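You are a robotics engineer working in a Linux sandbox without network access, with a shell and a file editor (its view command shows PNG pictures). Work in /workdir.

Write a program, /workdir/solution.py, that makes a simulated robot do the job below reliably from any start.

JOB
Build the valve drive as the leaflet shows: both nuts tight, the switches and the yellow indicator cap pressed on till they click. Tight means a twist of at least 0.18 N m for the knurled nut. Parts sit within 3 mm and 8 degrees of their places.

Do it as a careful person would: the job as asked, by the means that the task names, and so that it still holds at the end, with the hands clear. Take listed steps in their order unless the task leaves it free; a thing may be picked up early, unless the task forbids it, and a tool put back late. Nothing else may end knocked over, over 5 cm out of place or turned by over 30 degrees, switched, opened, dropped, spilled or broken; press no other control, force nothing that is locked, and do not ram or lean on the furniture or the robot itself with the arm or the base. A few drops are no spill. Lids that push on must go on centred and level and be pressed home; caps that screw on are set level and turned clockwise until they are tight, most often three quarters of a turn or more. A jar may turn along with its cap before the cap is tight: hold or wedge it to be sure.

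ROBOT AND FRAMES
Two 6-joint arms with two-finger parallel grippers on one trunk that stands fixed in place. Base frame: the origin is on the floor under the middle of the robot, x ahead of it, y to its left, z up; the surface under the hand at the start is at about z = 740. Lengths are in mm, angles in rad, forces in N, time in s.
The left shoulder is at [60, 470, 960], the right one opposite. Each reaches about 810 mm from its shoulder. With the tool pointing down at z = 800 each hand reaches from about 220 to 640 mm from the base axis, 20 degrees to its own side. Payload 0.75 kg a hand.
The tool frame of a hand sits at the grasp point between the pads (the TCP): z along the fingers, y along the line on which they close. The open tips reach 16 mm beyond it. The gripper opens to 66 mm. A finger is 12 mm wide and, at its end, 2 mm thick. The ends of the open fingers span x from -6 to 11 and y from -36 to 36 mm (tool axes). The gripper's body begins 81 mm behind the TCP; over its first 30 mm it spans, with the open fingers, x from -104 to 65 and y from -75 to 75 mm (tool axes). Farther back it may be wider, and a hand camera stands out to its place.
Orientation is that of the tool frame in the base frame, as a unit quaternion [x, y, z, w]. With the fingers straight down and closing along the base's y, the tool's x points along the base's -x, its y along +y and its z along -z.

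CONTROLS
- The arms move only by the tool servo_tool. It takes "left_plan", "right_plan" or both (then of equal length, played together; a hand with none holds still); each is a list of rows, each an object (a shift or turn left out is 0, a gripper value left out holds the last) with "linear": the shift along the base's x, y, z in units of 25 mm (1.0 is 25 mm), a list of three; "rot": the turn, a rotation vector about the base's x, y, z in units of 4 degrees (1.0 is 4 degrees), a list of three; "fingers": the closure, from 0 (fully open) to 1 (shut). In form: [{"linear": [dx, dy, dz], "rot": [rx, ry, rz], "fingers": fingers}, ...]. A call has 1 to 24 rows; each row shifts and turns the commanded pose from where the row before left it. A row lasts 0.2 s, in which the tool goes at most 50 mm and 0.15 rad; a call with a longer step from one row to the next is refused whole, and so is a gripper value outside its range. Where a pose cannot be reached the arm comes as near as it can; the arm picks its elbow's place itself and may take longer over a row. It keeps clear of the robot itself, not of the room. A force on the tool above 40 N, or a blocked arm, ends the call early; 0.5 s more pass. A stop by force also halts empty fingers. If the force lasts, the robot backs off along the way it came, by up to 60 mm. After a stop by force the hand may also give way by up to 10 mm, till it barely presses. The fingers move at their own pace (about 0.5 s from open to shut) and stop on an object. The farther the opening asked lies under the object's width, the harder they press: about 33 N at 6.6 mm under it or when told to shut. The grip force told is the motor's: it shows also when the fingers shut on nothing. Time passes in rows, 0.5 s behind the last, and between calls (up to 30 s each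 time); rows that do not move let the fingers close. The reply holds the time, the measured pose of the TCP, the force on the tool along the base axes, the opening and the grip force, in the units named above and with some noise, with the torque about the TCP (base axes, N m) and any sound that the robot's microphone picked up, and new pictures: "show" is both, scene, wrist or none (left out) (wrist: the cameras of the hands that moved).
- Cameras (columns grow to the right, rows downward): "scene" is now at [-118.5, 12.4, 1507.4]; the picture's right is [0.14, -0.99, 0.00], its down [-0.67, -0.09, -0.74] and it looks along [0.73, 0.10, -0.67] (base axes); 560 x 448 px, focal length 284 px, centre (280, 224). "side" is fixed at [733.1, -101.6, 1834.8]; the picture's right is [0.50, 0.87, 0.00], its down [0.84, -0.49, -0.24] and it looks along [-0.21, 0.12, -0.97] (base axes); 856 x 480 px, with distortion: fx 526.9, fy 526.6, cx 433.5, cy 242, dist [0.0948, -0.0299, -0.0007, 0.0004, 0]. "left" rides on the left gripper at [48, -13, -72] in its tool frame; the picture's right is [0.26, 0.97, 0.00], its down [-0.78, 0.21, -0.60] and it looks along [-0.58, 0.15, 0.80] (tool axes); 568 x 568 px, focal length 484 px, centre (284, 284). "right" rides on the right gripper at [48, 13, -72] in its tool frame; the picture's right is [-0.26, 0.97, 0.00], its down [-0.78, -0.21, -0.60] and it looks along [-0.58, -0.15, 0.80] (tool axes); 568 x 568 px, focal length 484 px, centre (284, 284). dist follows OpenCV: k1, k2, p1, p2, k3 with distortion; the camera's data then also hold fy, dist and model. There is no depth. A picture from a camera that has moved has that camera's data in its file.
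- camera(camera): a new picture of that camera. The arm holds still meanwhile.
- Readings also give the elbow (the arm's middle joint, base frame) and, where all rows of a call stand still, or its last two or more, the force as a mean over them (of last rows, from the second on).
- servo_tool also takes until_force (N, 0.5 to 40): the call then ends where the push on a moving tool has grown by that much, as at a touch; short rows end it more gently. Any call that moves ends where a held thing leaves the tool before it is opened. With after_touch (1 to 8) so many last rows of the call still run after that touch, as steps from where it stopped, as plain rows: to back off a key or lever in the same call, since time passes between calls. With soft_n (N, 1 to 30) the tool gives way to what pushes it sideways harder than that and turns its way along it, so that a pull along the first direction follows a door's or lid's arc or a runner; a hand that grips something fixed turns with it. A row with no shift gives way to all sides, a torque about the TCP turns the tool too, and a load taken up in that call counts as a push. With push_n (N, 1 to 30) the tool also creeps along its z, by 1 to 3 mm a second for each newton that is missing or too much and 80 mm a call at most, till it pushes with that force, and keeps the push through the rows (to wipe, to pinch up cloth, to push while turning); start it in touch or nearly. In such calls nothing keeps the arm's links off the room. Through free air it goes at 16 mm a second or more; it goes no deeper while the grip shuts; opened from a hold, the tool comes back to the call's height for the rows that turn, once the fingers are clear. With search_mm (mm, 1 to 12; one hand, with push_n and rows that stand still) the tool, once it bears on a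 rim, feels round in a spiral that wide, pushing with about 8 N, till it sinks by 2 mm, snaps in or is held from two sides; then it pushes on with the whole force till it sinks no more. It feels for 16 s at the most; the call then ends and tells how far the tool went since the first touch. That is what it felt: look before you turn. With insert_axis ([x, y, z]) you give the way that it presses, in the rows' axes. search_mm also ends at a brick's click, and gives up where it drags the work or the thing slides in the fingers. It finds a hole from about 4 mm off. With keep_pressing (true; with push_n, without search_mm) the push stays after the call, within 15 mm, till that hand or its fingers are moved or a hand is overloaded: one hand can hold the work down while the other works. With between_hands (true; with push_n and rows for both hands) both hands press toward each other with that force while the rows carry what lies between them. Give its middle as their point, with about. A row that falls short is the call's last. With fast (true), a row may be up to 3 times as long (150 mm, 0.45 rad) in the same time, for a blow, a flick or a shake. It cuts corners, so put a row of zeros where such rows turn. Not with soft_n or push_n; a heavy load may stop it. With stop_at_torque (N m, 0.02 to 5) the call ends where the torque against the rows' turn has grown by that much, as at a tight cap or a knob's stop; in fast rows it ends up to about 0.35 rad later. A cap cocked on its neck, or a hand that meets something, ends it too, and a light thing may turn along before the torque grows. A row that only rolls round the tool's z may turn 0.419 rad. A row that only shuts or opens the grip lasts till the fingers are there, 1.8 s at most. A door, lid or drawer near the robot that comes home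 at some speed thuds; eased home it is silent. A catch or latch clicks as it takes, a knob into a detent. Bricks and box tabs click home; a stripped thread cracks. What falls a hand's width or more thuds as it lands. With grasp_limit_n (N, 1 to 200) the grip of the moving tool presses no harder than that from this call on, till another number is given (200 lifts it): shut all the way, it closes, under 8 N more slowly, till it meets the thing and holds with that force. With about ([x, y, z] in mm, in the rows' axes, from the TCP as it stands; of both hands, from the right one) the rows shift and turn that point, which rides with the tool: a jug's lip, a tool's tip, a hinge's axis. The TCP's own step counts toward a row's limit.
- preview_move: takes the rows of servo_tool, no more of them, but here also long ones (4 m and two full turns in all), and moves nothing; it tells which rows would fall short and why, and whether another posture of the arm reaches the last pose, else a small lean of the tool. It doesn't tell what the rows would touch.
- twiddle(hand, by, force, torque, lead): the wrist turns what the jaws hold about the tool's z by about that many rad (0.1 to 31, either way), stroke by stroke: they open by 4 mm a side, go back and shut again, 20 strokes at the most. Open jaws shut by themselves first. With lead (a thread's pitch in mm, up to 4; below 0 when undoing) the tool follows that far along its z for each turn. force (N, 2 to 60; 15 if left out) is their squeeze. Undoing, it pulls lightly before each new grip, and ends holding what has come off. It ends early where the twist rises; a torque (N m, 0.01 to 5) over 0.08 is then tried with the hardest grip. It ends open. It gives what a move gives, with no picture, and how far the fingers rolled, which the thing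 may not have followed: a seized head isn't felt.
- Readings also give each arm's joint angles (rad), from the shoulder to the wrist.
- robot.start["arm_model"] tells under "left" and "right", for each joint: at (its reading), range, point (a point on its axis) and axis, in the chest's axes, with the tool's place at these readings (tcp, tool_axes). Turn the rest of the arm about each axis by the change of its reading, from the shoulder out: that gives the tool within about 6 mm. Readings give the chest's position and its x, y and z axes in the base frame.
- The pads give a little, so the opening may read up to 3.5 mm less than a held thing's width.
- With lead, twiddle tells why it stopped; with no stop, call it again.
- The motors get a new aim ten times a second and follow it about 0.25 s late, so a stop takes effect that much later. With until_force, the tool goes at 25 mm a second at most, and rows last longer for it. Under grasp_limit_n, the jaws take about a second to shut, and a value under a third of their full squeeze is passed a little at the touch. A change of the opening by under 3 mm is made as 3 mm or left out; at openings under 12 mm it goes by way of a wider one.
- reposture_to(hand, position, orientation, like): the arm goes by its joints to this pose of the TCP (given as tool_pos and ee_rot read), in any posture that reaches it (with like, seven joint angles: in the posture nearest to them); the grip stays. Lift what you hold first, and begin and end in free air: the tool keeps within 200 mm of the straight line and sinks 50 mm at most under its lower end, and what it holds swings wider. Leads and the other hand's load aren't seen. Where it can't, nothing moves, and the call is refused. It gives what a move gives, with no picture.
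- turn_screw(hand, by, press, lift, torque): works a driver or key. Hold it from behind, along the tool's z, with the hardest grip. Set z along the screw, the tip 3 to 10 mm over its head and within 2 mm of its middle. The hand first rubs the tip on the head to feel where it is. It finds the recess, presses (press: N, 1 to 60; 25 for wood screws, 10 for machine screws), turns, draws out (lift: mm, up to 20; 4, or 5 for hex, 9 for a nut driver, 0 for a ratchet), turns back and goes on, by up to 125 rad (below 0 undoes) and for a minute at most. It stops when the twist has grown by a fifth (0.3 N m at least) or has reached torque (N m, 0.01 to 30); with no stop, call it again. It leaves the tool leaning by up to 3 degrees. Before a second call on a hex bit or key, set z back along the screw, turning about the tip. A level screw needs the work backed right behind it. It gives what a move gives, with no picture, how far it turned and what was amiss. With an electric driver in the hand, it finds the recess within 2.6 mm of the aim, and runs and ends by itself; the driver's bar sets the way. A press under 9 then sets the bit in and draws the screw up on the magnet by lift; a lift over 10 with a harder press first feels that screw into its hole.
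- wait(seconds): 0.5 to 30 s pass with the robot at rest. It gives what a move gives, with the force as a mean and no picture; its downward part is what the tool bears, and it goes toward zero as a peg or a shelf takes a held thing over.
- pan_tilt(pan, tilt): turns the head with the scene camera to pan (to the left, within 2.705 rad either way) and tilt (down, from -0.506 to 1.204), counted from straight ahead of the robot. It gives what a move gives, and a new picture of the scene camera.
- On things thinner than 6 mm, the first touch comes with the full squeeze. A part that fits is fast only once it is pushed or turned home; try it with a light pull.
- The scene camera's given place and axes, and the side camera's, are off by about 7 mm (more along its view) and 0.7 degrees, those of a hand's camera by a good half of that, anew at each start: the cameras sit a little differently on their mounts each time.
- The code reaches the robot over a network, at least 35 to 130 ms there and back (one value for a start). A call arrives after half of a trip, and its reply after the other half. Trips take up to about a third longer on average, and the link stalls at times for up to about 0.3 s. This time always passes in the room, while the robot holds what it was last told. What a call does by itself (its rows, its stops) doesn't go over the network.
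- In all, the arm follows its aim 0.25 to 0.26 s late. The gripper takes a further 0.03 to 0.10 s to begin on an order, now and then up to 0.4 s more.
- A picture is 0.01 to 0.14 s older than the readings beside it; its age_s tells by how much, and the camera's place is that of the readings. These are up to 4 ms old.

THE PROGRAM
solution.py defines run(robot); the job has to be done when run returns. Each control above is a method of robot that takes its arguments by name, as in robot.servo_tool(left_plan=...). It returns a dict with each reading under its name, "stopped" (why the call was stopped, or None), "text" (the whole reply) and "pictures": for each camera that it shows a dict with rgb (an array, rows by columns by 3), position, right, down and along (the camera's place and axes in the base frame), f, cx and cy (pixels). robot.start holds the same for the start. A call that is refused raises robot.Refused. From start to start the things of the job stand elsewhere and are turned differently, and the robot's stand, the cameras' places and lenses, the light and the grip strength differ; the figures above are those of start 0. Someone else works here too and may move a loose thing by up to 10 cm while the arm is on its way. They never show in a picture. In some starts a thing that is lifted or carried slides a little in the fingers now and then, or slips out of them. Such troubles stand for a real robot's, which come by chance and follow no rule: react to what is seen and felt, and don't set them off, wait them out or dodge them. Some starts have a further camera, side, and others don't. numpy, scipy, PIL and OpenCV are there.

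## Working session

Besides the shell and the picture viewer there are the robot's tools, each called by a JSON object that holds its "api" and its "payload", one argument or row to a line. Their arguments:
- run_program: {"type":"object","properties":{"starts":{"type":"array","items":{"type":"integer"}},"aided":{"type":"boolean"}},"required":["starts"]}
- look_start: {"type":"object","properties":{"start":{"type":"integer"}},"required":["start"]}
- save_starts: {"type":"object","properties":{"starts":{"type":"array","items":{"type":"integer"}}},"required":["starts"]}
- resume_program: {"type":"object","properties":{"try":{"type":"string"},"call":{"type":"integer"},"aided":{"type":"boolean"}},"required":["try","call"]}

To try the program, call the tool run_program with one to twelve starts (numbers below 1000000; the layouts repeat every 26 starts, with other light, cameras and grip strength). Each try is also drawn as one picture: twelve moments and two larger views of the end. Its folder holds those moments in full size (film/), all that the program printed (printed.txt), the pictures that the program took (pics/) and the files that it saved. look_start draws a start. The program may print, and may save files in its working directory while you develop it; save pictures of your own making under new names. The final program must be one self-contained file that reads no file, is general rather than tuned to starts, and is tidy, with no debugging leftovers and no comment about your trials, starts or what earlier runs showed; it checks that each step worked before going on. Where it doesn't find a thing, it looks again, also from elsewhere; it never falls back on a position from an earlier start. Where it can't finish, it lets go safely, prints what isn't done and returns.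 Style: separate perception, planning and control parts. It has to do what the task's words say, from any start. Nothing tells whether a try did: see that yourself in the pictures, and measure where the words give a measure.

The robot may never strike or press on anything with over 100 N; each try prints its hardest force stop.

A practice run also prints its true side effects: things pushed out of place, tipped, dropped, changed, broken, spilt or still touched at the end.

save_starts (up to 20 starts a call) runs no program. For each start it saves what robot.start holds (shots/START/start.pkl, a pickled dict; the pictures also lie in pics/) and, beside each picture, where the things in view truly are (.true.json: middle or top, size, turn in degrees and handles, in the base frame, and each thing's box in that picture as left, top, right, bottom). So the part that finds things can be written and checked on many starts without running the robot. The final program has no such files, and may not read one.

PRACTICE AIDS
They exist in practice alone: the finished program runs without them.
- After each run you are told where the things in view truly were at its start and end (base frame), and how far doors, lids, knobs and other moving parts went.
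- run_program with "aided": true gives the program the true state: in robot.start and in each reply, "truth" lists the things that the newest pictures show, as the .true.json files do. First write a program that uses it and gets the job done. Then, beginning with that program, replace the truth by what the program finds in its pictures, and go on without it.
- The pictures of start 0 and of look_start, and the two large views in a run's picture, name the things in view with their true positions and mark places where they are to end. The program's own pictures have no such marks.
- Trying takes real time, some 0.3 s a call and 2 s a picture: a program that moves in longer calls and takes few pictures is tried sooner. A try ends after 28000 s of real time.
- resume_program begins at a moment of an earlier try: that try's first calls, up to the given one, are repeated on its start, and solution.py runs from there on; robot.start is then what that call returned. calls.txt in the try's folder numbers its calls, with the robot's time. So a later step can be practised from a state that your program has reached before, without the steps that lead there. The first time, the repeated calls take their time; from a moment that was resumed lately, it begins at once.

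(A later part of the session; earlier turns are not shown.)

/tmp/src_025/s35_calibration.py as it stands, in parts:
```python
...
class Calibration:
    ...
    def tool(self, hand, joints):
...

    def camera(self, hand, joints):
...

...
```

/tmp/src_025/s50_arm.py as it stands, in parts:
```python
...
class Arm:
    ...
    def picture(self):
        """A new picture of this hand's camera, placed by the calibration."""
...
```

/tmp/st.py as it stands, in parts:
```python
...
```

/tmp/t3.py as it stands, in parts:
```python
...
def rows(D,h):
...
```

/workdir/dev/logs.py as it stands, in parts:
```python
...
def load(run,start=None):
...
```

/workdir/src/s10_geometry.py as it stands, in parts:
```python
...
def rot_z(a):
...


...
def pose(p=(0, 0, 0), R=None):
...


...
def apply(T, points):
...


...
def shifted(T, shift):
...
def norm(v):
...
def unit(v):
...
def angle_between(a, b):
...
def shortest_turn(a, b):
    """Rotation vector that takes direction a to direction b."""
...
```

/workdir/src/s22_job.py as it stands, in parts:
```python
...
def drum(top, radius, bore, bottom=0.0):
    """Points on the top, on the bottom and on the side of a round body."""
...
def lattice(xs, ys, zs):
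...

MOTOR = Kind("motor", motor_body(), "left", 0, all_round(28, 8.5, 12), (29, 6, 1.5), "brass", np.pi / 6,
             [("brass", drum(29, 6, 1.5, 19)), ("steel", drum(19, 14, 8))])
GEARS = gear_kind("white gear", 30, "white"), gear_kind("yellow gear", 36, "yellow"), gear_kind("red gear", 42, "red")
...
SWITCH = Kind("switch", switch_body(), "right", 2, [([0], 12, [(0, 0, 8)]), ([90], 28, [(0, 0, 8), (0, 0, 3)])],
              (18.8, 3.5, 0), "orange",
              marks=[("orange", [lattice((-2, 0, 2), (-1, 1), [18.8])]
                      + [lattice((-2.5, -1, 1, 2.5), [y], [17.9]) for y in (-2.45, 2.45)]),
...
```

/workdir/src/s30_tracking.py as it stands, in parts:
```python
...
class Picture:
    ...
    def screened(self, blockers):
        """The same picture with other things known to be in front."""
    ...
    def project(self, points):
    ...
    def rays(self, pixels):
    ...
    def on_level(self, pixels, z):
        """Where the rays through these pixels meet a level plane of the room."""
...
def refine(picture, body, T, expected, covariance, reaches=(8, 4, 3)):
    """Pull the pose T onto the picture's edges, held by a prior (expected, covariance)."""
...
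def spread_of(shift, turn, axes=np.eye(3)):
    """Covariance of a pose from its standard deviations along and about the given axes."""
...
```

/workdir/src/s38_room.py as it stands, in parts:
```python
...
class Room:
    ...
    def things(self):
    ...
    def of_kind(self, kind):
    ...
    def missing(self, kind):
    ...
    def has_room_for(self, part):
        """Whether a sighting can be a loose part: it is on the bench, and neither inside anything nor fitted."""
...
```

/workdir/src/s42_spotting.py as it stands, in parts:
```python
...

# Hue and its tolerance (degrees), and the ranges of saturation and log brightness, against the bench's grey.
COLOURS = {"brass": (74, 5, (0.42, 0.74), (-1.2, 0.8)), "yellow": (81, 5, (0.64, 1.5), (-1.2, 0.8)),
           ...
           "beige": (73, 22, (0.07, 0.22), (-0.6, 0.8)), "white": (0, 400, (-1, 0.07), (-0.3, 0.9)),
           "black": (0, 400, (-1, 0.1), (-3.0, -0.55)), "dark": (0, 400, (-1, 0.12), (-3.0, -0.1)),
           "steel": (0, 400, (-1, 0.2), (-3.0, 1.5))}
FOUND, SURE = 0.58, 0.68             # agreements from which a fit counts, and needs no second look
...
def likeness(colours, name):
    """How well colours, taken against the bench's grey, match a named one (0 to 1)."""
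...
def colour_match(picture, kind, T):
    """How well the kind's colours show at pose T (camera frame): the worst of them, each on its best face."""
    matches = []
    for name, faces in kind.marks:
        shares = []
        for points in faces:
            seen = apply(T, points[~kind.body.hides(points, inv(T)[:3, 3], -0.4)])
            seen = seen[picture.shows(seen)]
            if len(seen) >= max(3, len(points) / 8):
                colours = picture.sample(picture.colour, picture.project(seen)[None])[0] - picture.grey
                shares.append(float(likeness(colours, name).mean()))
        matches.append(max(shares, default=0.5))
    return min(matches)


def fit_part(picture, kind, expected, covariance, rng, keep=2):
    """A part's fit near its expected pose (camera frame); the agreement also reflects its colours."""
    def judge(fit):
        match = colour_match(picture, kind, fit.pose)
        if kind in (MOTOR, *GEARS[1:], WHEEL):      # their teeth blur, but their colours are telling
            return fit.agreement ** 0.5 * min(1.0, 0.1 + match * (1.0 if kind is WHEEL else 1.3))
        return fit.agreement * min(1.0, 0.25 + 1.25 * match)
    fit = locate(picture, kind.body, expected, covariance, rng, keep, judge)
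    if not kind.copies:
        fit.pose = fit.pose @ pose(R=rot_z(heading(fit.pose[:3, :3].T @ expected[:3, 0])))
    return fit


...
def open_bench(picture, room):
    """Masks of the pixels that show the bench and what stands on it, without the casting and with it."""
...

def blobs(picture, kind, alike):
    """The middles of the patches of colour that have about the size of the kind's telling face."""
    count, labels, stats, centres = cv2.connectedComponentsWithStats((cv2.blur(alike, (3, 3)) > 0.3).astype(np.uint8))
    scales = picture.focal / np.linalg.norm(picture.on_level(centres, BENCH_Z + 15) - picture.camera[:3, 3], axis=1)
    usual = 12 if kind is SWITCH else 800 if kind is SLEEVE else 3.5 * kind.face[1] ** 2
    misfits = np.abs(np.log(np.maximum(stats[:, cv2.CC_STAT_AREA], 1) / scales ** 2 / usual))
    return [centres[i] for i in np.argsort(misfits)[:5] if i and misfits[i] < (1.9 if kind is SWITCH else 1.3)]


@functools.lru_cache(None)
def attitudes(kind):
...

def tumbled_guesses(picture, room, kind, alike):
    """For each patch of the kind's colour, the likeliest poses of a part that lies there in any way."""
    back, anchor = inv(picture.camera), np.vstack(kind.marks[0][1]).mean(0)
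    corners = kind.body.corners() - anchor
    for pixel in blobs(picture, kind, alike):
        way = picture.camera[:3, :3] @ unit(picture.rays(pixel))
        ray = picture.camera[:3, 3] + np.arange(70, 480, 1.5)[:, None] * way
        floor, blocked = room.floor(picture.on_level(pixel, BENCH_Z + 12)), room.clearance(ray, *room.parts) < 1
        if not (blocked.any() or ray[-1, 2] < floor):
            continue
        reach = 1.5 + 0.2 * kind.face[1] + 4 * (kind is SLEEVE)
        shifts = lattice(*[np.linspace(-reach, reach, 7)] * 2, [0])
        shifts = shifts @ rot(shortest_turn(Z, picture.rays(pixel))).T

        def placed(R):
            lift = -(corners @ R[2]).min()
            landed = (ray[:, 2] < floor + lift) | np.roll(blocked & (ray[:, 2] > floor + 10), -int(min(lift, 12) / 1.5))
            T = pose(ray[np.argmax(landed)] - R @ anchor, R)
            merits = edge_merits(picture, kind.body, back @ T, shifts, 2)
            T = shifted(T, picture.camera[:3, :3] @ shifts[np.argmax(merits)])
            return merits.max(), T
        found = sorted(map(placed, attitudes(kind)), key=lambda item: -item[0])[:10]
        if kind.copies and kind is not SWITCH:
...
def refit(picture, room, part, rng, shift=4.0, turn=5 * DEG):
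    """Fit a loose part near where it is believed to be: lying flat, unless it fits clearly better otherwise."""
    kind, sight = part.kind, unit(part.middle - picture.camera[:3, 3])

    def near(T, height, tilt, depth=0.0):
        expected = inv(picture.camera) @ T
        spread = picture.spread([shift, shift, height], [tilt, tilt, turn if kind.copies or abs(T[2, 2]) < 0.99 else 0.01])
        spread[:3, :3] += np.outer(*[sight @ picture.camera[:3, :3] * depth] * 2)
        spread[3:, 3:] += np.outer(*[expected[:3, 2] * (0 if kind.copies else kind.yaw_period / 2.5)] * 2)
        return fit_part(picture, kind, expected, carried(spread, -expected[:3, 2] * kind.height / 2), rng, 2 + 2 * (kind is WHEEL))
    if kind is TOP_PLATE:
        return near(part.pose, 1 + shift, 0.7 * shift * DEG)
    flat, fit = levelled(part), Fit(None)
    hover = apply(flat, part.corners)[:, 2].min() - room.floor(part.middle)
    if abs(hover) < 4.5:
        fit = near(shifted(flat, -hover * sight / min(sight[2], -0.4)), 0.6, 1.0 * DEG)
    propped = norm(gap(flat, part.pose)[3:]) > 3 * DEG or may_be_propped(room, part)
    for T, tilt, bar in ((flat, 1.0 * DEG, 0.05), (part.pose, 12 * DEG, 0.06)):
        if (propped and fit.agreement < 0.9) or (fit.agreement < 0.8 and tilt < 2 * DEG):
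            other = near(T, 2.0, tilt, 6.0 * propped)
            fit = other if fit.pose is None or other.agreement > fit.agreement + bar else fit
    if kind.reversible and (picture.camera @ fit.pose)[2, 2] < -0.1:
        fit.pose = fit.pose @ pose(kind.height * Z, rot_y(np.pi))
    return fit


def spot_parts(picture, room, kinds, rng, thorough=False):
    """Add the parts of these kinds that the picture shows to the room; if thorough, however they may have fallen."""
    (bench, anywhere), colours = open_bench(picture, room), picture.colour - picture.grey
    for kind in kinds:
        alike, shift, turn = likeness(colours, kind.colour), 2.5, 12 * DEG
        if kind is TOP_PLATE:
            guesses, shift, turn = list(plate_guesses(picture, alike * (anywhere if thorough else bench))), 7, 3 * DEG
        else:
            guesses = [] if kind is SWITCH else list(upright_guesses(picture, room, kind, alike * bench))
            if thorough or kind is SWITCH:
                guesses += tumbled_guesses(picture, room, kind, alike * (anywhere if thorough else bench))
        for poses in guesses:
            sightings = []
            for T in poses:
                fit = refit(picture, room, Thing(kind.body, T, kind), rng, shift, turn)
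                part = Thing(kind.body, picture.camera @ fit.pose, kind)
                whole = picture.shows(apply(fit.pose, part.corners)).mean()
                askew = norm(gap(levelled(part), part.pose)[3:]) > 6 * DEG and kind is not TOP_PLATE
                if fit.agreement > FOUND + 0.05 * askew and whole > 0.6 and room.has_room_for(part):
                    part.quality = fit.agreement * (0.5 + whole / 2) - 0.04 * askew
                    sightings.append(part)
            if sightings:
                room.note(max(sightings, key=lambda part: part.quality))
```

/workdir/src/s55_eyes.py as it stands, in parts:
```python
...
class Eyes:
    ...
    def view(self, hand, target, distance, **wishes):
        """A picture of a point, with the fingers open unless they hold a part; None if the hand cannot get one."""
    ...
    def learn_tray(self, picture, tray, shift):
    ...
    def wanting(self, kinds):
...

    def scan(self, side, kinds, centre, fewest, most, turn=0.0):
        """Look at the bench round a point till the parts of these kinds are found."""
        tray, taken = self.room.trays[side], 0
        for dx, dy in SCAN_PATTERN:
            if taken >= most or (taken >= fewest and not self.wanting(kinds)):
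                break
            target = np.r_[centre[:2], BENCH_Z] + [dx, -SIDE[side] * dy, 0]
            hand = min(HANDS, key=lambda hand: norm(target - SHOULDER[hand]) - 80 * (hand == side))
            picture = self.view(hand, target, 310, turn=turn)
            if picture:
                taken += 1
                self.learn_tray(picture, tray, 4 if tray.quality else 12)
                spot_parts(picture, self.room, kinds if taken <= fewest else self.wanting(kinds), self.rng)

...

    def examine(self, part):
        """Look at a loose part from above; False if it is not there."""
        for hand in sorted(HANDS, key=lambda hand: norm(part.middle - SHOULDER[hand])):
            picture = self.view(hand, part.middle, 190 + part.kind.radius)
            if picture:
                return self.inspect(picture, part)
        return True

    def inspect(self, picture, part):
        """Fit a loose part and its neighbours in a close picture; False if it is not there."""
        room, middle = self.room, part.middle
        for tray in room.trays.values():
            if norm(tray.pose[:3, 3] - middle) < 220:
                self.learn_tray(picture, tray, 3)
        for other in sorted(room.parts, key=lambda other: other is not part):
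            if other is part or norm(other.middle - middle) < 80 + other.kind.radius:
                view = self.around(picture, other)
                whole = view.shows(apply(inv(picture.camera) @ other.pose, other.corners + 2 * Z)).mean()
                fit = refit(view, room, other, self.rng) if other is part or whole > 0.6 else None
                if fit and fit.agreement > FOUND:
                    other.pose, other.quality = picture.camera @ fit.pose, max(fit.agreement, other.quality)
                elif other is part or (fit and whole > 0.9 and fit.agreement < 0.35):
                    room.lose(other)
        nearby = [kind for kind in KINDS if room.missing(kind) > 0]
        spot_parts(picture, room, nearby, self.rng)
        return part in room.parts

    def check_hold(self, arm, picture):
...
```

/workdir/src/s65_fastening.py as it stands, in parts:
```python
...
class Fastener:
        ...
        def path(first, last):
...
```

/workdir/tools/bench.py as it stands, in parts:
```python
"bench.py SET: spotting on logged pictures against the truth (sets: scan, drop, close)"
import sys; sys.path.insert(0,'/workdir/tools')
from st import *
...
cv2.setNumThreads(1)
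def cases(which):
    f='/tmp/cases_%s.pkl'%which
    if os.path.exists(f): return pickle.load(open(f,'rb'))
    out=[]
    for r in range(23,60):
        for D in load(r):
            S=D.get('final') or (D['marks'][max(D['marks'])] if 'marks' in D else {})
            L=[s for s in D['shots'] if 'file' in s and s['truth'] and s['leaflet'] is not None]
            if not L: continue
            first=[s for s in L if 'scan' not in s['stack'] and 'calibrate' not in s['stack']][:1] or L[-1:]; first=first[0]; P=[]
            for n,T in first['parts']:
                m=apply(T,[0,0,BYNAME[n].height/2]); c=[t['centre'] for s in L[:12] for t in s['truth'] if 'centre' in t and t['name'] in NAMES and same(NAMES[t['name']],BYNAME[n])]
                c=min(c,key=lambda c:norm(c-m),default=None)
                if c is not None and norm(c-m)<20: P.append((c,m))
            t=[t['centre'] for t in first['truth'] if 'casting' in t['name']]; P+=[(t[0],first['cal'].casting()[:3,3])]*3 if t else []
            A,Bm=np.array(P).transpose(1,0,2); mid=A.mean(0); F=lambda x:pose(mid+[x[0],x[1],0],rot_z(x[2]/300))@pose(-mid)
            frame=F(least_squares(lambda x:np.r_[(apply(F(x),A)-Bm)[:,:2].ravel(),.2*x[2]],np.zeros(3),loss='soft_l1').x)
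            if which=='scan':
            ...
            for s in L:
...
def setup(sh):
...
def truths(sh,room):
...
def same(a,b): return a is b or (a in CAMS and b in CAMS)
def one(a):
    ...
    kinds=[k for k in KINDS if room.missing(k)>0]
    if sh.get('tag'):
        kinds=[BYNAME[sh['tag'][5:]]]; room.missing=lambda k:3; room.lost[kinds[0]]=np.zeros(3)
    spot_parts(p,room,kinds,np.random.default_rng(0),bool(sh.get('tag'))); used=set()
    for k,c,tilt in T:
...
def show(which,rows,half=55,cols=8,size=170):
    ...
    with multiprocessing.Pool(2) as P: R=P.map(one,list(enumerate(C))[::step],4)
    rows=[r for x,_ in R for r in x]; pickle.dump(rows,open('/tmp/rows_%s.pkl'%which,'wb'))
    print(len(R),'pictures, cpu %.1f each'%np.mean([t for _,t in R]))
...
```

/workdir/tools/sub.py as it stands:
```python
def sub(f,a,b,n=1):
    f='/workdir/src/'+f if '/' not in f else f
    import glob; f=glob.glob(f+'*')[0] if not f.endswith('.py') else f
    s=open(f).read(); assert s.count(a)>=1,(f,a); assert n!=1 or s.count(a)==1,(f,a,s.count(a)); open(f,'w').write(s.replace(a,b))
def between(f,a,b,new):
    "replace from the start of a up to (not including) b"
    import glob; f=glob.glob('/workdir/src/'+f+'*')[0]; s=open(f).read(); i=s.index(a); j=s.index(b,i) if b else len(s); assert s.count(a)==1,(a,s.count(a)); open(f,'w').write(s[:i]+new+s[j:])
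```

View /tmp/m.png

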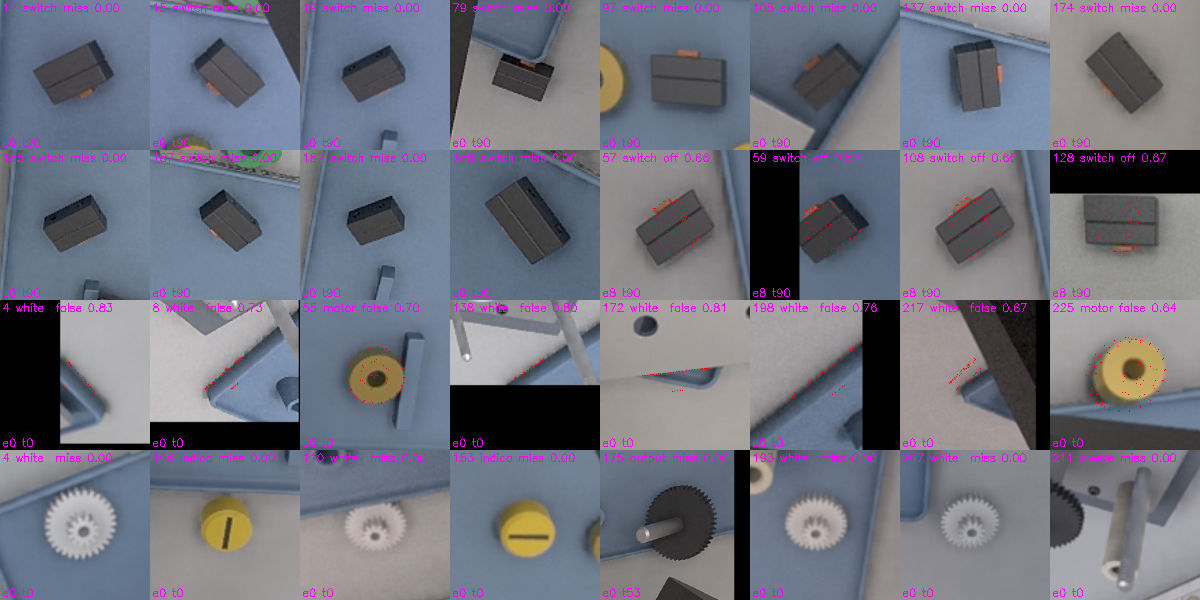

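```bash
cd /workdir; cat > /tmp/e4.py <<'EOF'
import sys; sys.path.insert(0,'/workdir/tools')
from sub import *
sub('s42','''            fit = other if fit.pose is None or other.agreement > fit.agreement + bar else fit
''','''            astray = angle_between(picture.camera[:3, :3] @ other.pose[:3, 2], T[:3, 2]) > 32 * DEG
            fit = other if fit.pose is None or (other.agreement > fit.agreement + bar and not astray) else fit
''')
between('s42','def blobs(','@functools','''def patches(picture, kind, mask):
    """Patches of colour of the right size for the kind: the pixel, the part's point there, and its leeway."""
    if kind is SWITCH:
        signs = [("orange", 17.9, 12, 2.2), ("shaded", 8.4, 450, 3.5)]
    else:
        signs = [(kind.colour, np.vstack(kind.marks[0][1])[:, 2].mean(), 800 if kind is SLEEVE else 3.5 * kind.face[1] ** 2,
                  1.5 + 0.2 * kind.face[1] + 4 * (kind is SLEEVE))]
    for colour, height, usual, leeway in signs:
        alike = cv2.blur(likeness(picture.colour - picture.grey, colour) * mask, (3, 3))
        _, _, stats, centres = cv2.connectedComponentsWithStats((alike > 0.3).astype(np.uint8))
        scales = picture.focal / np.linalg.norm(picture.on_level(centres, BENCH_Z + 15) - picture.camera[:3, 3], axis=1)
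        misfits = np.abs(np.log(np.maximum(stats[:, cv2.CC_STAT_AREA], 1) / scales ** 2 / usual))
        for i in np.argsort(misfits)[:4]:
            if i and misfits[i] < {"orange": 1.9, "shaded": 0.7}.get(colour, 1.3):
                yield centres[i], height * Z, leeway


''')
between('s42','def tumbled_guesses','        way = picture','''def tumbled_guesses(picture, room, kind, mask):
    """For each patch of the kind's colour, the likeliest poses of a part that lies there in any way."""
    back = inv(picture.camera)
    for pixel, anchor, leeway in patches(picture, kind, mask):
        corners = kind.body.corners() - anchor
''')
sub('s42','''        reach = 1.5 + 0.2 * kind.face[1] + 4 * (kind is SLEEVE)
        shifts = lattice(*[np.linspace(-reach, reach, 7)] * 2, [0])
        shifts = shifts @ rot(shortest_turn(Z, picture.rays(pixel))).T
''','''        shifts = lattice(*[np.linspace(-leeway, leeway, 7)] * 2, [0]) @ rot(shortest_turn(Z, picture.rays(pixel))).T
''')
sub('s42',"tumbled_guesses(picture, room, kind, alike * (anywhere if thorough else bench))","tumbled_guesses(picture, room, kind, anywhere if thorough else bench)")
sub('s42','''           "steel": (0''','''           "shaded": (0, 400, (-1, 0.12), (-3.0, -0.4)), "steel": (0''')
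EOF
python3 /tmp/e4.py; cat > /tmp/q.py <<'EOF'
import sys; sys.path.insert(0,'/workdir/tools')
from bench import *
import s42_spotting as M
C=cases('scan'); orig=M.fit_part
def fp(p,k,e,c,r,keep=2):
    f=orig(p,k,e,c,r,keep); T=p.camera@f.pose; print('%.2f(c%.1f t%d)'%(f.agreement,colour_match(p,k,f.pose),angle_between(T[:3,2],Z)/DEG),end=' '); return f
M.fit_part=fp
for i,k in((57,SWITCH),(97,SWITCH),(13,SWITCH),(126,CAP),(153,CAP),(110,GEARS[0])):
    room,p=setup(C[i]); room.parts=[]; print('\n',i,end=': '); spot_parts(p,room,[k],np.random.default_rng(0))
R=pickle.load(open('/tmp/rows_drop.pkl','rb')); show('drop',[r for r in R if r[2]!='ok'][:32],size=150)
EOF
python3 /tmp/q.py
```

```text
 57: 0.76(c0.6 t89) 0.76(c0.6 t89) 0.11(c0.0 t0) 0.11(c0.0 t0) 0.66(c0.8 t89) 0.66(c0.8 t89) 0.10(c0.0 t90) 0.10(c0.0 t90) 0.36(c0.5 t0) 0.37(c0.4 t0) 0.76(c0.6 t89) 0.75(c0.6 t89) 0.17(c0.0 t90) 0.17(c0.0 t90) 0.17(c0.0 t90) 0.12(c0.0 t0) 0.13(c0.0 t0) 0.11(c0.0 t7) 
 97: 0.57(c0.4 t90) 0.57(c0.4 t90) 0.21(c0.2 t90) 0.19(c0.1 t90) 0.09(c0.0 t91) 0.09(c0.0 t90) 0.09(c0.0 t90) 0.22(c0.5 t89) 0.22(c0.5 t89) 0.07(c0.0 t75) 0.07(c0.0 t90) 0.07(c0.0 t90) 0.12(c0.0 t121) 0.06(c0.0 t0) 0.06(c0.0 t0) 0.56(c0.4 t90) 0.54(c0.4 t90) 0.54(c0.5 t90) 0.52(c0.5 t90) 0.14(c0.0 t88) 0.14(c0.0 t88) 0.06(c0.0 t90) 0.06(c0.0 t90) 0.36(c0.5 t105) 0.05(c0.0 t0) 0.05(c0.0 t0) 0.08(c0.0 t89) 0.01(c0.0 t89) 0.01(c0.0 t90) 
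 13: 
 126: 0.80(c0.8 t0) 0.80(c0.8 t0) 0.82(c0.8 t3) 
 153: 0.56(c0.9 t0) 0.56(c0.9 t0) 
 110: 0.42(c1.0 t0) 0.44(c1.0 t0) 0.48(c1.0 t21) 0.17(c1.0 t0) 0.16(c1.0 t0) 0.19(c0.5 t0) 0.17(c0.5 t0) 0.34(c0.7 t34) 0.18(c0.8 t0) 0.19(c0.8 t0) 0.23(c0.9 t22) 
```

View /tmp/m.png

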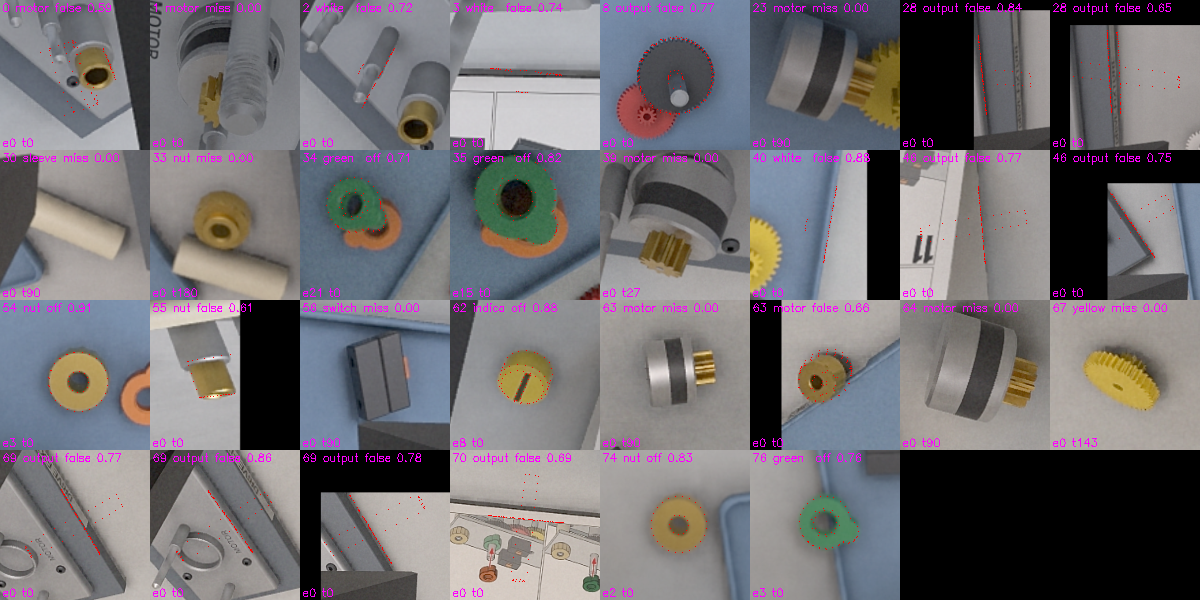

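```bash
cd /workdir; cat > /tmp/e5.py <<'EOF'
import sys; sys.path.insert(0,'/workdir/tools')
from sub import *
sub('s42','''def fit_part(''','''def edge_on(kind, T):
    """Whether a toothed disc at pose T (camera frame) is seen so flatly that any straight line would match it."""
    return kind in (*GEARS, WHEEL) and abs(T[:3, 2] @ unit(apply(T, kind.centre))) < 0.35


def fit_part(''')
sub('s42',"            return merits.max(), T\n","            return (0.0 if edge_on(kind, back @ T) else merits.max()), T\n")
sub('s42',"                if fit.agreement > FOUND + 0.05 * askew and whole > 0.6 and room.has_room_for(part):\n","""                plausible = whole > 0.6 and room.has_room_for(part) and not edge_on(kind, fit.pose)
                if plausible and fit.agreement > FOUND + 0.05 * askew:
""")
sub('s42',"min(1.0, 0.25 + 1.25 * match)","min(1.0, 0.25 + match * (1.9 if kind is SWITCH else 1.25))")
EOF
python3 /tmp/e5.py; cat > /tmp/q.py <<'EOF'
import sys; sys.path.insert(0,'/workdir/tools')
from bench import *
import s42_spotting as M
orig=M.fit_part
def fp(p,k,e,c,r,keep=2):
    f=orig(p,k,e,c,r,keep); T=p.camera@f.pose; L.append((f.agreement,'%.2f(c%.1f t%d d%.0f)'%(f.agreement,colour_match(p,k,f.pose),angle_between(T[:3,2],Z)/DEG,norm(apply(T,[0,0,k.height/2])-c0)))); return f
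M.fit_part=fp
for w,i,k in(('scan',13,SWITCH),('drop',23,MOTOR),('drop',63,MOTOR),('drop',64,MOTOR),('drop',39,MOTOR),('drop',67,GEARS[1]),('drop',33,NUT),('drop',56,SWITCH)):
    C=cases(w); R=pickle.load(open('/tmp/rows_%s.pkl'%w,'rb')); c0=[r[5] for r in R if r[0]==i and r[2]=='miss' and r[1]==k.name][0]; L=[]
    room,p=setup(C[i]); room.parts=[]; u=p.project(apply(inv(p.camera),c0)); masks=open_bench(p,room); spot_parts(p,room,[k],np.random.default_rng(0),w=='drop')
    col=p.colour[int(u[1])-3:int(u[1])+4,int(u[0])-3:int(u[0])+4].mean((0,1))-p.grey
    print(i,'mask',masks[1][int(u[1]),int(u[0])],col.round(2),[int(norm(x[0]-u)) for x in patches(p,k,masks[1])],[x[1] for x in sorted(L)[::-1][:4]])
    if k is MOTOR:
        v=np.round(u).astype(int); s=int(30*p.focal/apply(inv(p.camera),c0)[2]); c=(p.colour-p.grey)[max(v[1]-s,0):v[1]+s,max(v[0]-s,0):v[0]+s].reshape(-1,3); sat=np.hypot(c[:,1],c[:,2]); h=np.arctan2(c[:,2],c[:,1])/DEG; m=(sat>.3)&(h>40)&(h<110)
        print('   hue',np.percentile(h[m],[10,50,90]).round(),'sat',np.percentile(sat[m],[10,50,90]).round(2),'lum',np.percentile(c[m,0],[10,50,90]).round(2))
EOF
python3 /tmp/q.py
```

```text
Traceback (most recent call last):
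  File "/tmp/q.py", line 9, in <module>
    C=cases(w); R=pickle.load(open('/tmp/rows_%s.pkl'%w,'rb')); c0=[r[5] for r in R if r[0]==i and r[2]=='miss' and r[1]==k.name][0]; L=[]
                                                                   ~~~~~~~~~~~~~~~~~~~~~~~~~~~~~~~~~~~~~~~~~~~~~~~~~~~~~~~~~~~~~~^^^
IndexError: list index out of range
```

```bash
cd /workdir; sed -i "s/('scan',13,SWITCH)/('scan',12,SWITCH),('scan',174,SWITCH)/" /tmp/q.py; sed -i "s/c0=\[r\[5\] for r in R if r\[0\]==i and r\[2\]=='miss' and r\[1\]==k.name\]\[0\]/c0=min([r for r in R if r[2]=='miss' and r[1]==k.name],key=lambda r:abs(r[0]-i)); i,c0=c0[0],c0[5]/" /tmp/q.py; python3 /tmp/q.py
```

```text
12 mask 1.0 [-1.1 -0.  -0. ] [14, 178, 477, 2, 196] ['0.86(c0.6 t89 d0)', '0.80(c0.6 t89 d113)', '0.80(c0.6 t89 d113)', '0.80(c0.6 t89 d113)']
174 mask 1.0 [-1. -0. -0.] [290, 186, 285, 238, 0] ['0.86(c0.5 t90 d150)', '0.86(c0.5 t89 d148)', '0.81(c0.5 t89 d146)', '0.81(c0.7 t0 d147)']
23 mask 1.0 [-1.1 -0.  -0. ] [] ['0.23(c0.3 t1 d15)', '0.22(c0.3 t1 d13)']
   hue [73. 81. 82.] sat [0.6 0.9 1. ] lum [-1.2 -0.8 -0.6]
63 mask 1.0 [-0.8 -0.  -0. ] [227, 22] ['0.70(c0.8 t36 d321)', '0.64(c0.8 t0 d323)', '0.63(c0.8 t0 d314)', '0.58(c0.5 t89 d19)']
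   hue [69. 72. 75.] sat [0.4 0.6 0.9] lum [-1.2 -0.6 -0. ]
64 mask 1.0 [-1.2 -0.  -0. ] [] ['0.11(c0.0 t0 d8)', '0.11(c0.0 t0 d8)']
   hue [70. 72. 74.] sat [0.5 0.7 1. ] lum [-1.2 -0.8 -0.5]
39 mask 1.0 [-0.5  0.   0. ] [30, 34] ['0.59(c0.7 t90 d48)', '0.52(c0.4 t29 d48)', '0.46(c0.5 t137 d49)', '0.46(c0.5 t89 d47)']
   hue [68. 72. 75.] sat [0.3 0.6 0.8] lum [-1.4 -1.1 -0.5]
67 mask 1.0 [-0.4  0.2  0.9] [3] ['0.78(c1.0 t143 d5)', '0.63(c1.0 t109 d12)', '0.62(c1.0 t25 d5)', '0.54(c0.8 t179 d8)']
33 mask 1.0 [-0.9  0.2  0.6] [4] ['0.65(c1.0 t36 d4)', '0.62(c0.8 t0 d9)', '0.59(c1.0 t46 d6)', '0.55(c0.8 t0 d3)']
56 mask 1.0 [-0.7 -0.  -0. ] [151, 261, 259, 4] ['0.83(c1.0 t0 d140)', '0.83(c1.0 t0 d140)', '0.66(c0.5 t90 d81)', '0.66(c0.5 t90 d81)']
```

```bash
cd /workdir; cat > /tmp/e6.py <<'EOF'
import sys; sys.path.insert(0,'/workdir/tools')
from sub import *
sub('s22','''"brass", np.pi / 6,
             [("brass", drum(29, 6, 1.5, 19)), ("steel", drum(19, 14, 8))])''','''"gold", np.pi / 6,
             [("gold", drum(29, 6, 1.5, 19)), ("steel", drum(19, 12.5, 7)[:2])])''')
sub('s42','''           "shaded": (0, 400, (-1, 0.12), (-3.0, -0.4)), "steel": (0, 400, (-1, 0.2), (-3.0, 1.5))}''','''           "shaded": (0, 400, (-1, 0.12), (-3.0, -0.4)), "steel": (0, 400, (-1, 0.2), (-3.0, 1.5)),
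           "gold": (72, 5.5, (0.33, 1.1), (-2.0, 0.8))}''')
sub('s42',"match * (1.0 if kind is WHEEL else 1.3))","match * (1.0 if kind is WHEEL else 1.5 if kind is MOTOR else 1.3))")
between('s55','    def scan(','    def examine','''    def scan(self, side, kinds, centre, fewest, most, turn=0.0, thorough=False):
        """Look at the bench round a point till the parts of these kinds are found."""
        tray, taken = self.room.trays[side], 0
        for dx, dy in SCAN_PATTERN:
            if taken >= most or (taken >= fewest and not self.wanting(kinds)):
                break
            target = np.r_[centre[:2], BENCH_Z] + [dx, -SIDE[side] * dy, 0]
            hand = min(HANDS, key=lambda hand: norm(target - SHOULDER[hand]) - 80 * (hand == side))
            picture = self.view(hand, target, 310, turn=turn)
            if picture:
                taken += 1
                self.learn_tray(picture, tray, 4 if tray.quality else 12)
                spot_parts(picture, self.room, kinds if taken <= fewest else self.wanting(kinds), self.rng, thorough)

    def find(self, kind):
        """Look for a part: where it was last, then round its tray, the casting and the other tray."""
        room, last_seen = self.room, self.room.lost.pop(kind, None)
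        casting, askance = self.calibration.casting()[:3, 3], 35 * DEG * SIDE[kind.side]
        places = [(kind.side, room.trays[kind.side].pose[:3, 3], 10, 0.0), (kind.side, casting, 5, 0.0),
                  *((side, tray.pose[:3, 3], 5, 0.0) for side, tray in room.trays.items() if side != kind.side),
                  (kind.side, casting, 10, askance), (kind.side, room.trays[kind.side].pose[:3, 3], 10, askance)]
        if last_seen is not None:
            side = min(HANDS, key=lambda side: norm(room.trays[side].pose[:3, 3] - last_seen))
            places[:0] = [(side, last_seen, 5, 0.0), (side, last_seen, 2, askance)]
        wanted = len(room.of_kind(kind)) + (room.missing(kind) > 0)
        for side, centre, most, turn in places:
            if len(room.of_kind(kind)) < wanted:
                self.scan(side, [kind], centre, 1, most, turn, True)
        return len(room.of_kind(kind)) >= wanted

''')
sub('s55','''                    other.pose, other.quality = picture.camera @ fit.pose, max(fit.agreement, other.quality)
''','''                    other.pose = picture.camera @ fit.pose
                    other.quality = fit.agreement if other is part else max(fit.agreement, other.quality)
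''')
sub('s55','''        nearby = [kind for kind in KINDS if room.missing(kind) > 0]
        spot_parts(picture, room, nearby, self.rng)
        return part in room.parts
''','''        spot_parts(picture, room, [kind for kind in KINDS if room.missing(kind) > 0 and kind is not part.kind], self.rng)
        if part not in room.parts or part.quality < SURE:
            part.quality += 0.05         # another reading of the picture has to be clearly better
            spot_parts(picture, room, [part.kind], self.rng, True)
        return part in room.parts
''')
EOF
python3 /tmp/e6.py; python3 tools/bench.py drop | cut -c1-100; python3 tools/bench.py scan
```

```text
82 pictures, cpu 1.0 each
motor         ok   6 (q10 0.63) miss   1 off  0  false  2 0.58 0.63
white gear    ok   8 (q10 0.88) miss   0 off  0  false  0 
yellow gear   ok   5 (q10 0.73) miss   0 off  0  false  0 
red gear      ok   7 (q10 0.67) miss   0 off  0  false  0 
output wheel  ok   7 (q10 0.78) miss   0 off  1 0.74 false  1 0.76
sleeve        ok  11 (q10 0.71) miss   1 off  0  false  0 
top plate     ok   0 (q10 0.00) miss   0 off  0  false  0 
nut           ok   8 (q10 0.70) miss   1 off  2 0.83 0.91 false  1 0.60
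switch        ok   2 (q10 0.84) miss   1 off  0  false  0 
green cam     ok   6 (q10 0.81) miss   0 off  3 0.66 0.77 0.81 false  0 
orange cam    ok   6 (q10 0.67) miss   0 off  0  false  0 
indicator cap ok   5 (q10 0.76) miss   0 off  1 0.88 false  0 
231 pictures, cpu 2.2 each
motor         ok  41 (q10 0.76) miss   0 off  3 0.73 0.77 0.84 false  0 
white gear    ok  42 (q10 0.75) miss   6 off  1 0.95 false  0 
yellow gear   ok  46 (q10 0.63) miss   2 off  2 0.87 0.97 false  0 
red gear      ok  47 (q10 0.61) miss   1 off  3 0.73 0.84 0.88 false  0 
output wheel  ok  46 (q10 0.65) miss   1 off  2 0.61 0.77 false  0 
sleeve        ok 107 (q10 0.81) miss   1 off  3 0.85 0.86 0.88 false  0 
top plate     ok  64 (q10 0.70) miss   0 off  1 0.73 false  0 
nut           ok 121 (q10 0.73) miss   1 off  5 0.85 0.91 0.96 false  0 
switch        ok 101 (q10 0.71) miss  21 off  7 0.68 0.73 0.76 false 17 0.64 0.65 0.65
green cam     ok  73 (q10 0.74) miss   4 off  8 0.89 0.89 0.90 false  0 
orange cam    ok  70 (q10 0.76) miss   0 off  8 0.83 0.83 0.85 false  0 
indicator cap ok  73 (q10 0.64) miss   8 off  8 0.86 0.86 0.86 false  0 
```

```bash
cd /workdir; cat > /tmp/q.py <<'EOF'
import sys; sys.path.insert(0,'/workdir/tools')
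from bench import *
R=pickle.load(open('/tmp/rows_scan.pkl','rb')); rng=np.random.default_rng(2)
def some(f,n): L=[r for r in R if f(r)]; return [L[i] for i in sorted(rng.permutation(len(L))[:n])]
show('scan',some(lambda r:r[1]=='switch' and r[2]=='miss',8)+some(lambda r:r[2]=='false',8)+some(lambda r:r[1]=='switch' and r[2]=='off',6)+some(lambda r:r[1]=='output wheel' and r[2]=='off',2),size=150)
EOF
python3 /tmp/q.py
```

```text
(no output)
```

View /tmp/m.png

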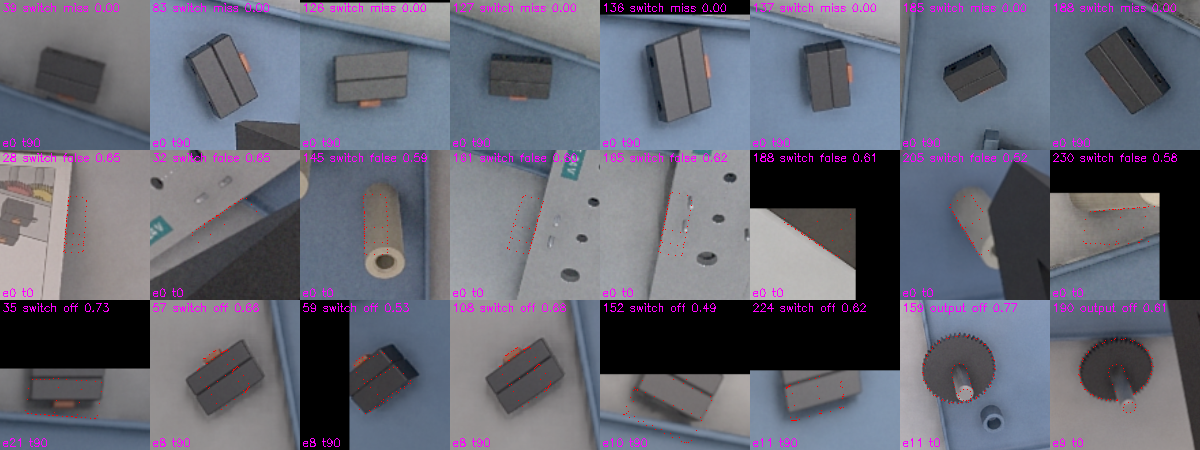

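```bash
cd /workdir; cat > /tmp/q.py <<'EOF'
import sys; sys.path.insert(0,'/workdir/tools')
from bench import *
import s42_spotting as M
orig=M.fit_part; ims=[]
def fp(p,k,e,c,r,keep=2):
    f=orig(p,k,e,c,r,keep); T=p.camera@f.pose; d=norm(apply(T,[0,0,k.height/2])-c0)
    if d<15: L.append((f.agreement,'%.2f(e%.2f c%.1f t%d d%.0f)'%(f.agreement,refine(p,k.body,f.pose,f.pose,spread_of(.3,.005),(3,)).agreement,colour_match(p,k,f.pose),angle_between(T[:3,2],Z)/DEG,d),T))
    return f
M.fit_part=fp; C=cases('scan'); R=pickle.load(open('/tmp/rows_scan.pkl','rb')); k=SWITCH; rows=[]
for i in(83,126,127,136,137,185,57):
    c0=min([r for r in R if r[2] in('miss','off') and r[1]==k.name],key=lambda r:abs(r[0]-i)); i,c0=c0[0],c0[5]; L=[]
    room,p=setup(C[i]); room.parts=[]; u=p.project(apply(inv(p.camera),c0)); masks=open_bench(p,room); spot_parts(p,room,[k],np.random.default_rng(0))
    col=p.colour[int(u[1])-6:int(u[1])+7,int(u[0])-6:int(u[0])+7].mean((0,1))-p.grey; L.sort(key=lambda x:-x[0])
    print(i,col.round(2),[int(norm(x[0]-u)) for x in patches(p,k,masks[0]) if norm(x[0]-u)<30],[x[1] for x in L[:5:2]])
    if L: rows.append((i,'switch','',L[0][0],0,c0,L[0][2],0))
show('scan',rows[:5],half=34,size=240,cols=5)
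EOF
python3 /tmp/q.py
```

```text
83 [-0.8 -0.  -0. ] [16, 1] ['0.55(e0.82 c0.2 t90 d1)', '0.50(e0.82 c0.2 t90 d0)', '0.19(e0.38 c0.1 t1 d6)']
126 [-0.4 -0.  -0. ] [21, 8] ['0.56(e0.56 c0.5 t89 d10)', '0.46(e0.77 c0.2 t89 d3)', '0.45(e0.77 c0.2 t89 d3)']
127 [-0.8 -0.  -0. ] [4] ['0.21(e0.82 c0.0 t89 d3)', '0.17(e0.69 c0.0 t90 d3)', '0.13(e0.51 c0.0 t0 d4)']
136 [-0.6 -0.  -0. ] [4] ['0.21(e0.82 c0.0 t90 d2)', '0.20(e0.82 c0.0 t90 d2)', '0.17(e0.67 c0.0 t89 d1)']
137 [-0.9  0.  -0. ] [2] ['0.55(e0.56 c0.4 t89 d9)', '0.47(e0.45 c0.5 t89 d9)', '0.17(e0.66 c0.0 t88 d2)']
185 [-1. -0. -0.] [2] ['0.21(e0.85 c0.0 t89 d3)', '0.18(e0.71 c0.0 t90 d2)', '0.09(e0.37 c0.0 t1 d4)']
57 [-1. -0. -0.] [16] ['0.66(e0.66 c0.8 t89 d8)', '0.46(e0.43 c0.4 t0 d6)', '0.10(e0.38 c0.0 t90 d12)']
```

View /tmp/m.png

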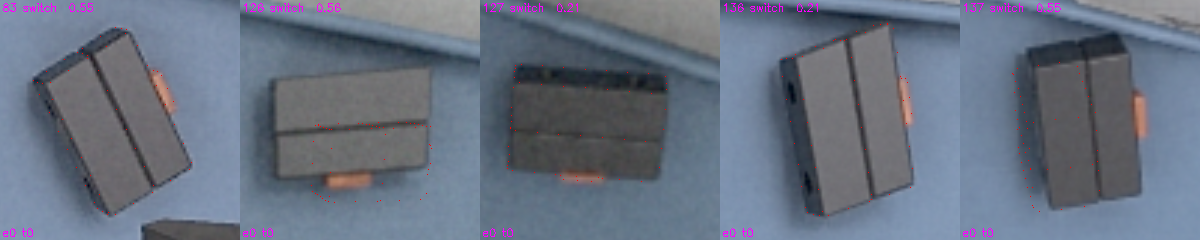

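```bash
cd /workdir; cat > /tmp/e7.py <<'EOF'
import sys; sys.path.insert(0,'/workdir/tools')
from sub import *
sub('s22','''              (18.8, 3.5, 0), "orange",
              marks=[("orange", ''','''              (18.8, 3.5, 0), "dark",
              marks=[("faint orange", ''')
sub('s42','''"gold": (72, 5.5, (0.33, 1.1), (-2.0, 0.8))}''','''"gold": (72, 5.5, (0.33, 1.1), (-2.0, 0.8)), "faint orange": (38, 26, (0.13, 1.3), (-1.7, 0.8))}''')
sub('s42','''[("orange", 17.9, 12, 2.2), ("shaded", 8.4, 450, 3.5)]''','''[("faint orange", 17.9, 16, 1.6, 2.2), ("shaded", 8.4, 450, 0.7, 3.5)]''')
sub('s42','''                  1.5 + 0.2 * kind.face[1]''','''                  1.3, 1.5 + 0.2 * kind.face[1]''')
sub('s42','for colour, height, usual, leeway in signs','for colour, height, usual, tolerance, leeway in signs')
sub('s42','''{"orange": 1.9, "shaded": 0.7}.get(colour, 1.3)''','tolerance')
sub('s42','''"dark": (0, 400, (-1, 0.12), (-3.0, -0.1))''','''"dark": (0, 400, (-1, 0.12), (-3.0, -0.2))''')
sub('s42','''        matches.append(max(shares, default=0.5))
''','''        matches.append(max(shares, default=0.33 if kind is SWITCH else 0.5))
''')
sub('s42',"match * (1.9 if kind is SWITCH else 1.25))","match * (1.6 if kind is SWITCH else 1.25))")
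sub('s42',"plausible = whole > 0.6 and","plausible = whole > (0.8 if kind is SWITCH else 0.6) and")
sub('/workdir/tools/bench.py',"    if sh.get('tag'):\n        kinds","    if ONLY: kinds=[k for k in kinds if k.name in ONLY]\n    if sh.get('tag'):\n        kinds")
sub('/workdir/tools/bench.py',"def cases(","ONLY=os.environ.get('ONLY')\ndef cases(")
EOF
python3 /tmp/e7.py; ONLY=switch python3 tools/bench.py scan | grep switch
cat > tools/close.py <<'EOF'
"close.py [src]: refit at the close looks from the logged belief, and from a belief 8 mm off"
import sys; sys.path.insert(0,'/workdir/tools')
from bench import *
def one(a):
    i,sh=a; room,p=setup(sh); rng=np.random.default_rng(i); out=[]
    tip=apply(sh['cal'].tool(sh['h'],sh['joints']),TIP+35*Z)
    if not room.parts: return out
    part=min(room.parts,key=lambda q:norm(q.middle-tip)); T=[t for t in truths(sh,room) if same(t[0],part.kind) and norm(t[1]-part.middle)<25]
    if norm(part.middle-tip)>60 or not T: return out
    c=min(T,key=lambda t:norm(t[1]-part.middle))[1]; b=inv(p.camera); first=None
    view=p.screened(p.blockers+[(t.body,b@t.pose,-.4) for t in room.things() if t is not part]); T0=part.pose
    for off in(0,8):
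        part.pose=shifted(T0,off*rot_z(rng.random()*7)@X); f=refit(view,room,part,rng); P=p.camera@f.pose; m=apply(P,[0,0,part.kind.height/2])
        first=m if first is None else first
        out.append((i,part.kind.name,off,f.agreement,norm(m-c) if off==0 else norm(m-first),c,P,0))
    return out
if __name__=='__main__':
    C=cases('close')
    with multiprocessing.Pool(2) as P: rows=[r for x in P.map(one,list(enumerate(C)),4) for r in x]
    pickle.dump(rows,open('/tmp/rows_close.pkl','wb'))
    for k in KINDS:
        a=[r for r in rows if r[1]==k.name and r[2]==0]; b=[r for r in rows if r[1]==k.name and r[2]==8]
        if a: print('%-13s n %2d q min/10/50 %s bad %s | off8: lost %d wrong %s'%(k.name,len(a),np.percentile([r[3] for r in a],[0,10,50]).round(2).tolist(),[(r[0],round(r[3],2),round(r[4])) for r in a if r[3]<FOUND or r[4]>6][:5],sum(r[3]<FOUND for r in b),[(r[0],round(r[3],2),round(r[4])) for r in b if r[3]>FOUND and r[4]>2.5][:5]))
EOF
python3 tools/close.py
```

```text
switch        ok 114 (q10 0.71) miss   8 off  2 0.56 0.72 false  0 
motor         n 22 q min/10/50 [0.76, 0.84, 0.87] bad [] | off8: lost 0 wrong []
white gear    n 23 q min/10/50 [0.49, 0.91, 0.93] bad [(33, np.float64(0.49), 2)] | off8: lost 2 wrong []
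yellow gear   n 21 q min/10/50 [0.91, 0.92, 0.93] bad [] | off8: lost 0 wrong []
red gear      n 21 q min/10/50 [0.88, 0.92, 0.93] bad [] | off8: lost 0 wrong []
output wheel  n 22 q min/10/50 [0.44, 0.82, 0.86] bad [(215, np.float64(0.44), 10)] | off8: lost 1 wrong []
sleeve        n 45 q min/10/50 [0.69, 0.77, 0.81] bad [] | off8: lost 0 wrong []
top plate     n 44 q min/10/50 [0.56, 0.67, 0.79] bad [(99, np.float64(0.56), 1)] | off8: lost 1 wrong []
nut           n 45 q min/10/50 [0.61, 0.65, 0.73] bad [] | off8: lost 1 wrong []
switch        n 17 q min/10/50 [0.11, 0.16, 0.81] bad [(86, np.float64(0.16), 1), (87, np.float64(0.15), 2), (89, np.float64(0.16), 5), (283, np.float64(0.11), 10), (284, np.float64(0.18), 3)] | off8: lost 5 wrong []
green cam     n  5 q min/10/50 [0.72, 0.72, 0.79] bad [] | off8: lost 0 wrong []
orange cam    n  3 q min/10/50 [0.75, 0.77, 0.81] bad [] | off8: lost 0 wrong []
indicator cap n  4 q min/10/50 [0.82, 0.82, 0.84] bad [] | off8: lost 0 wrong []
```

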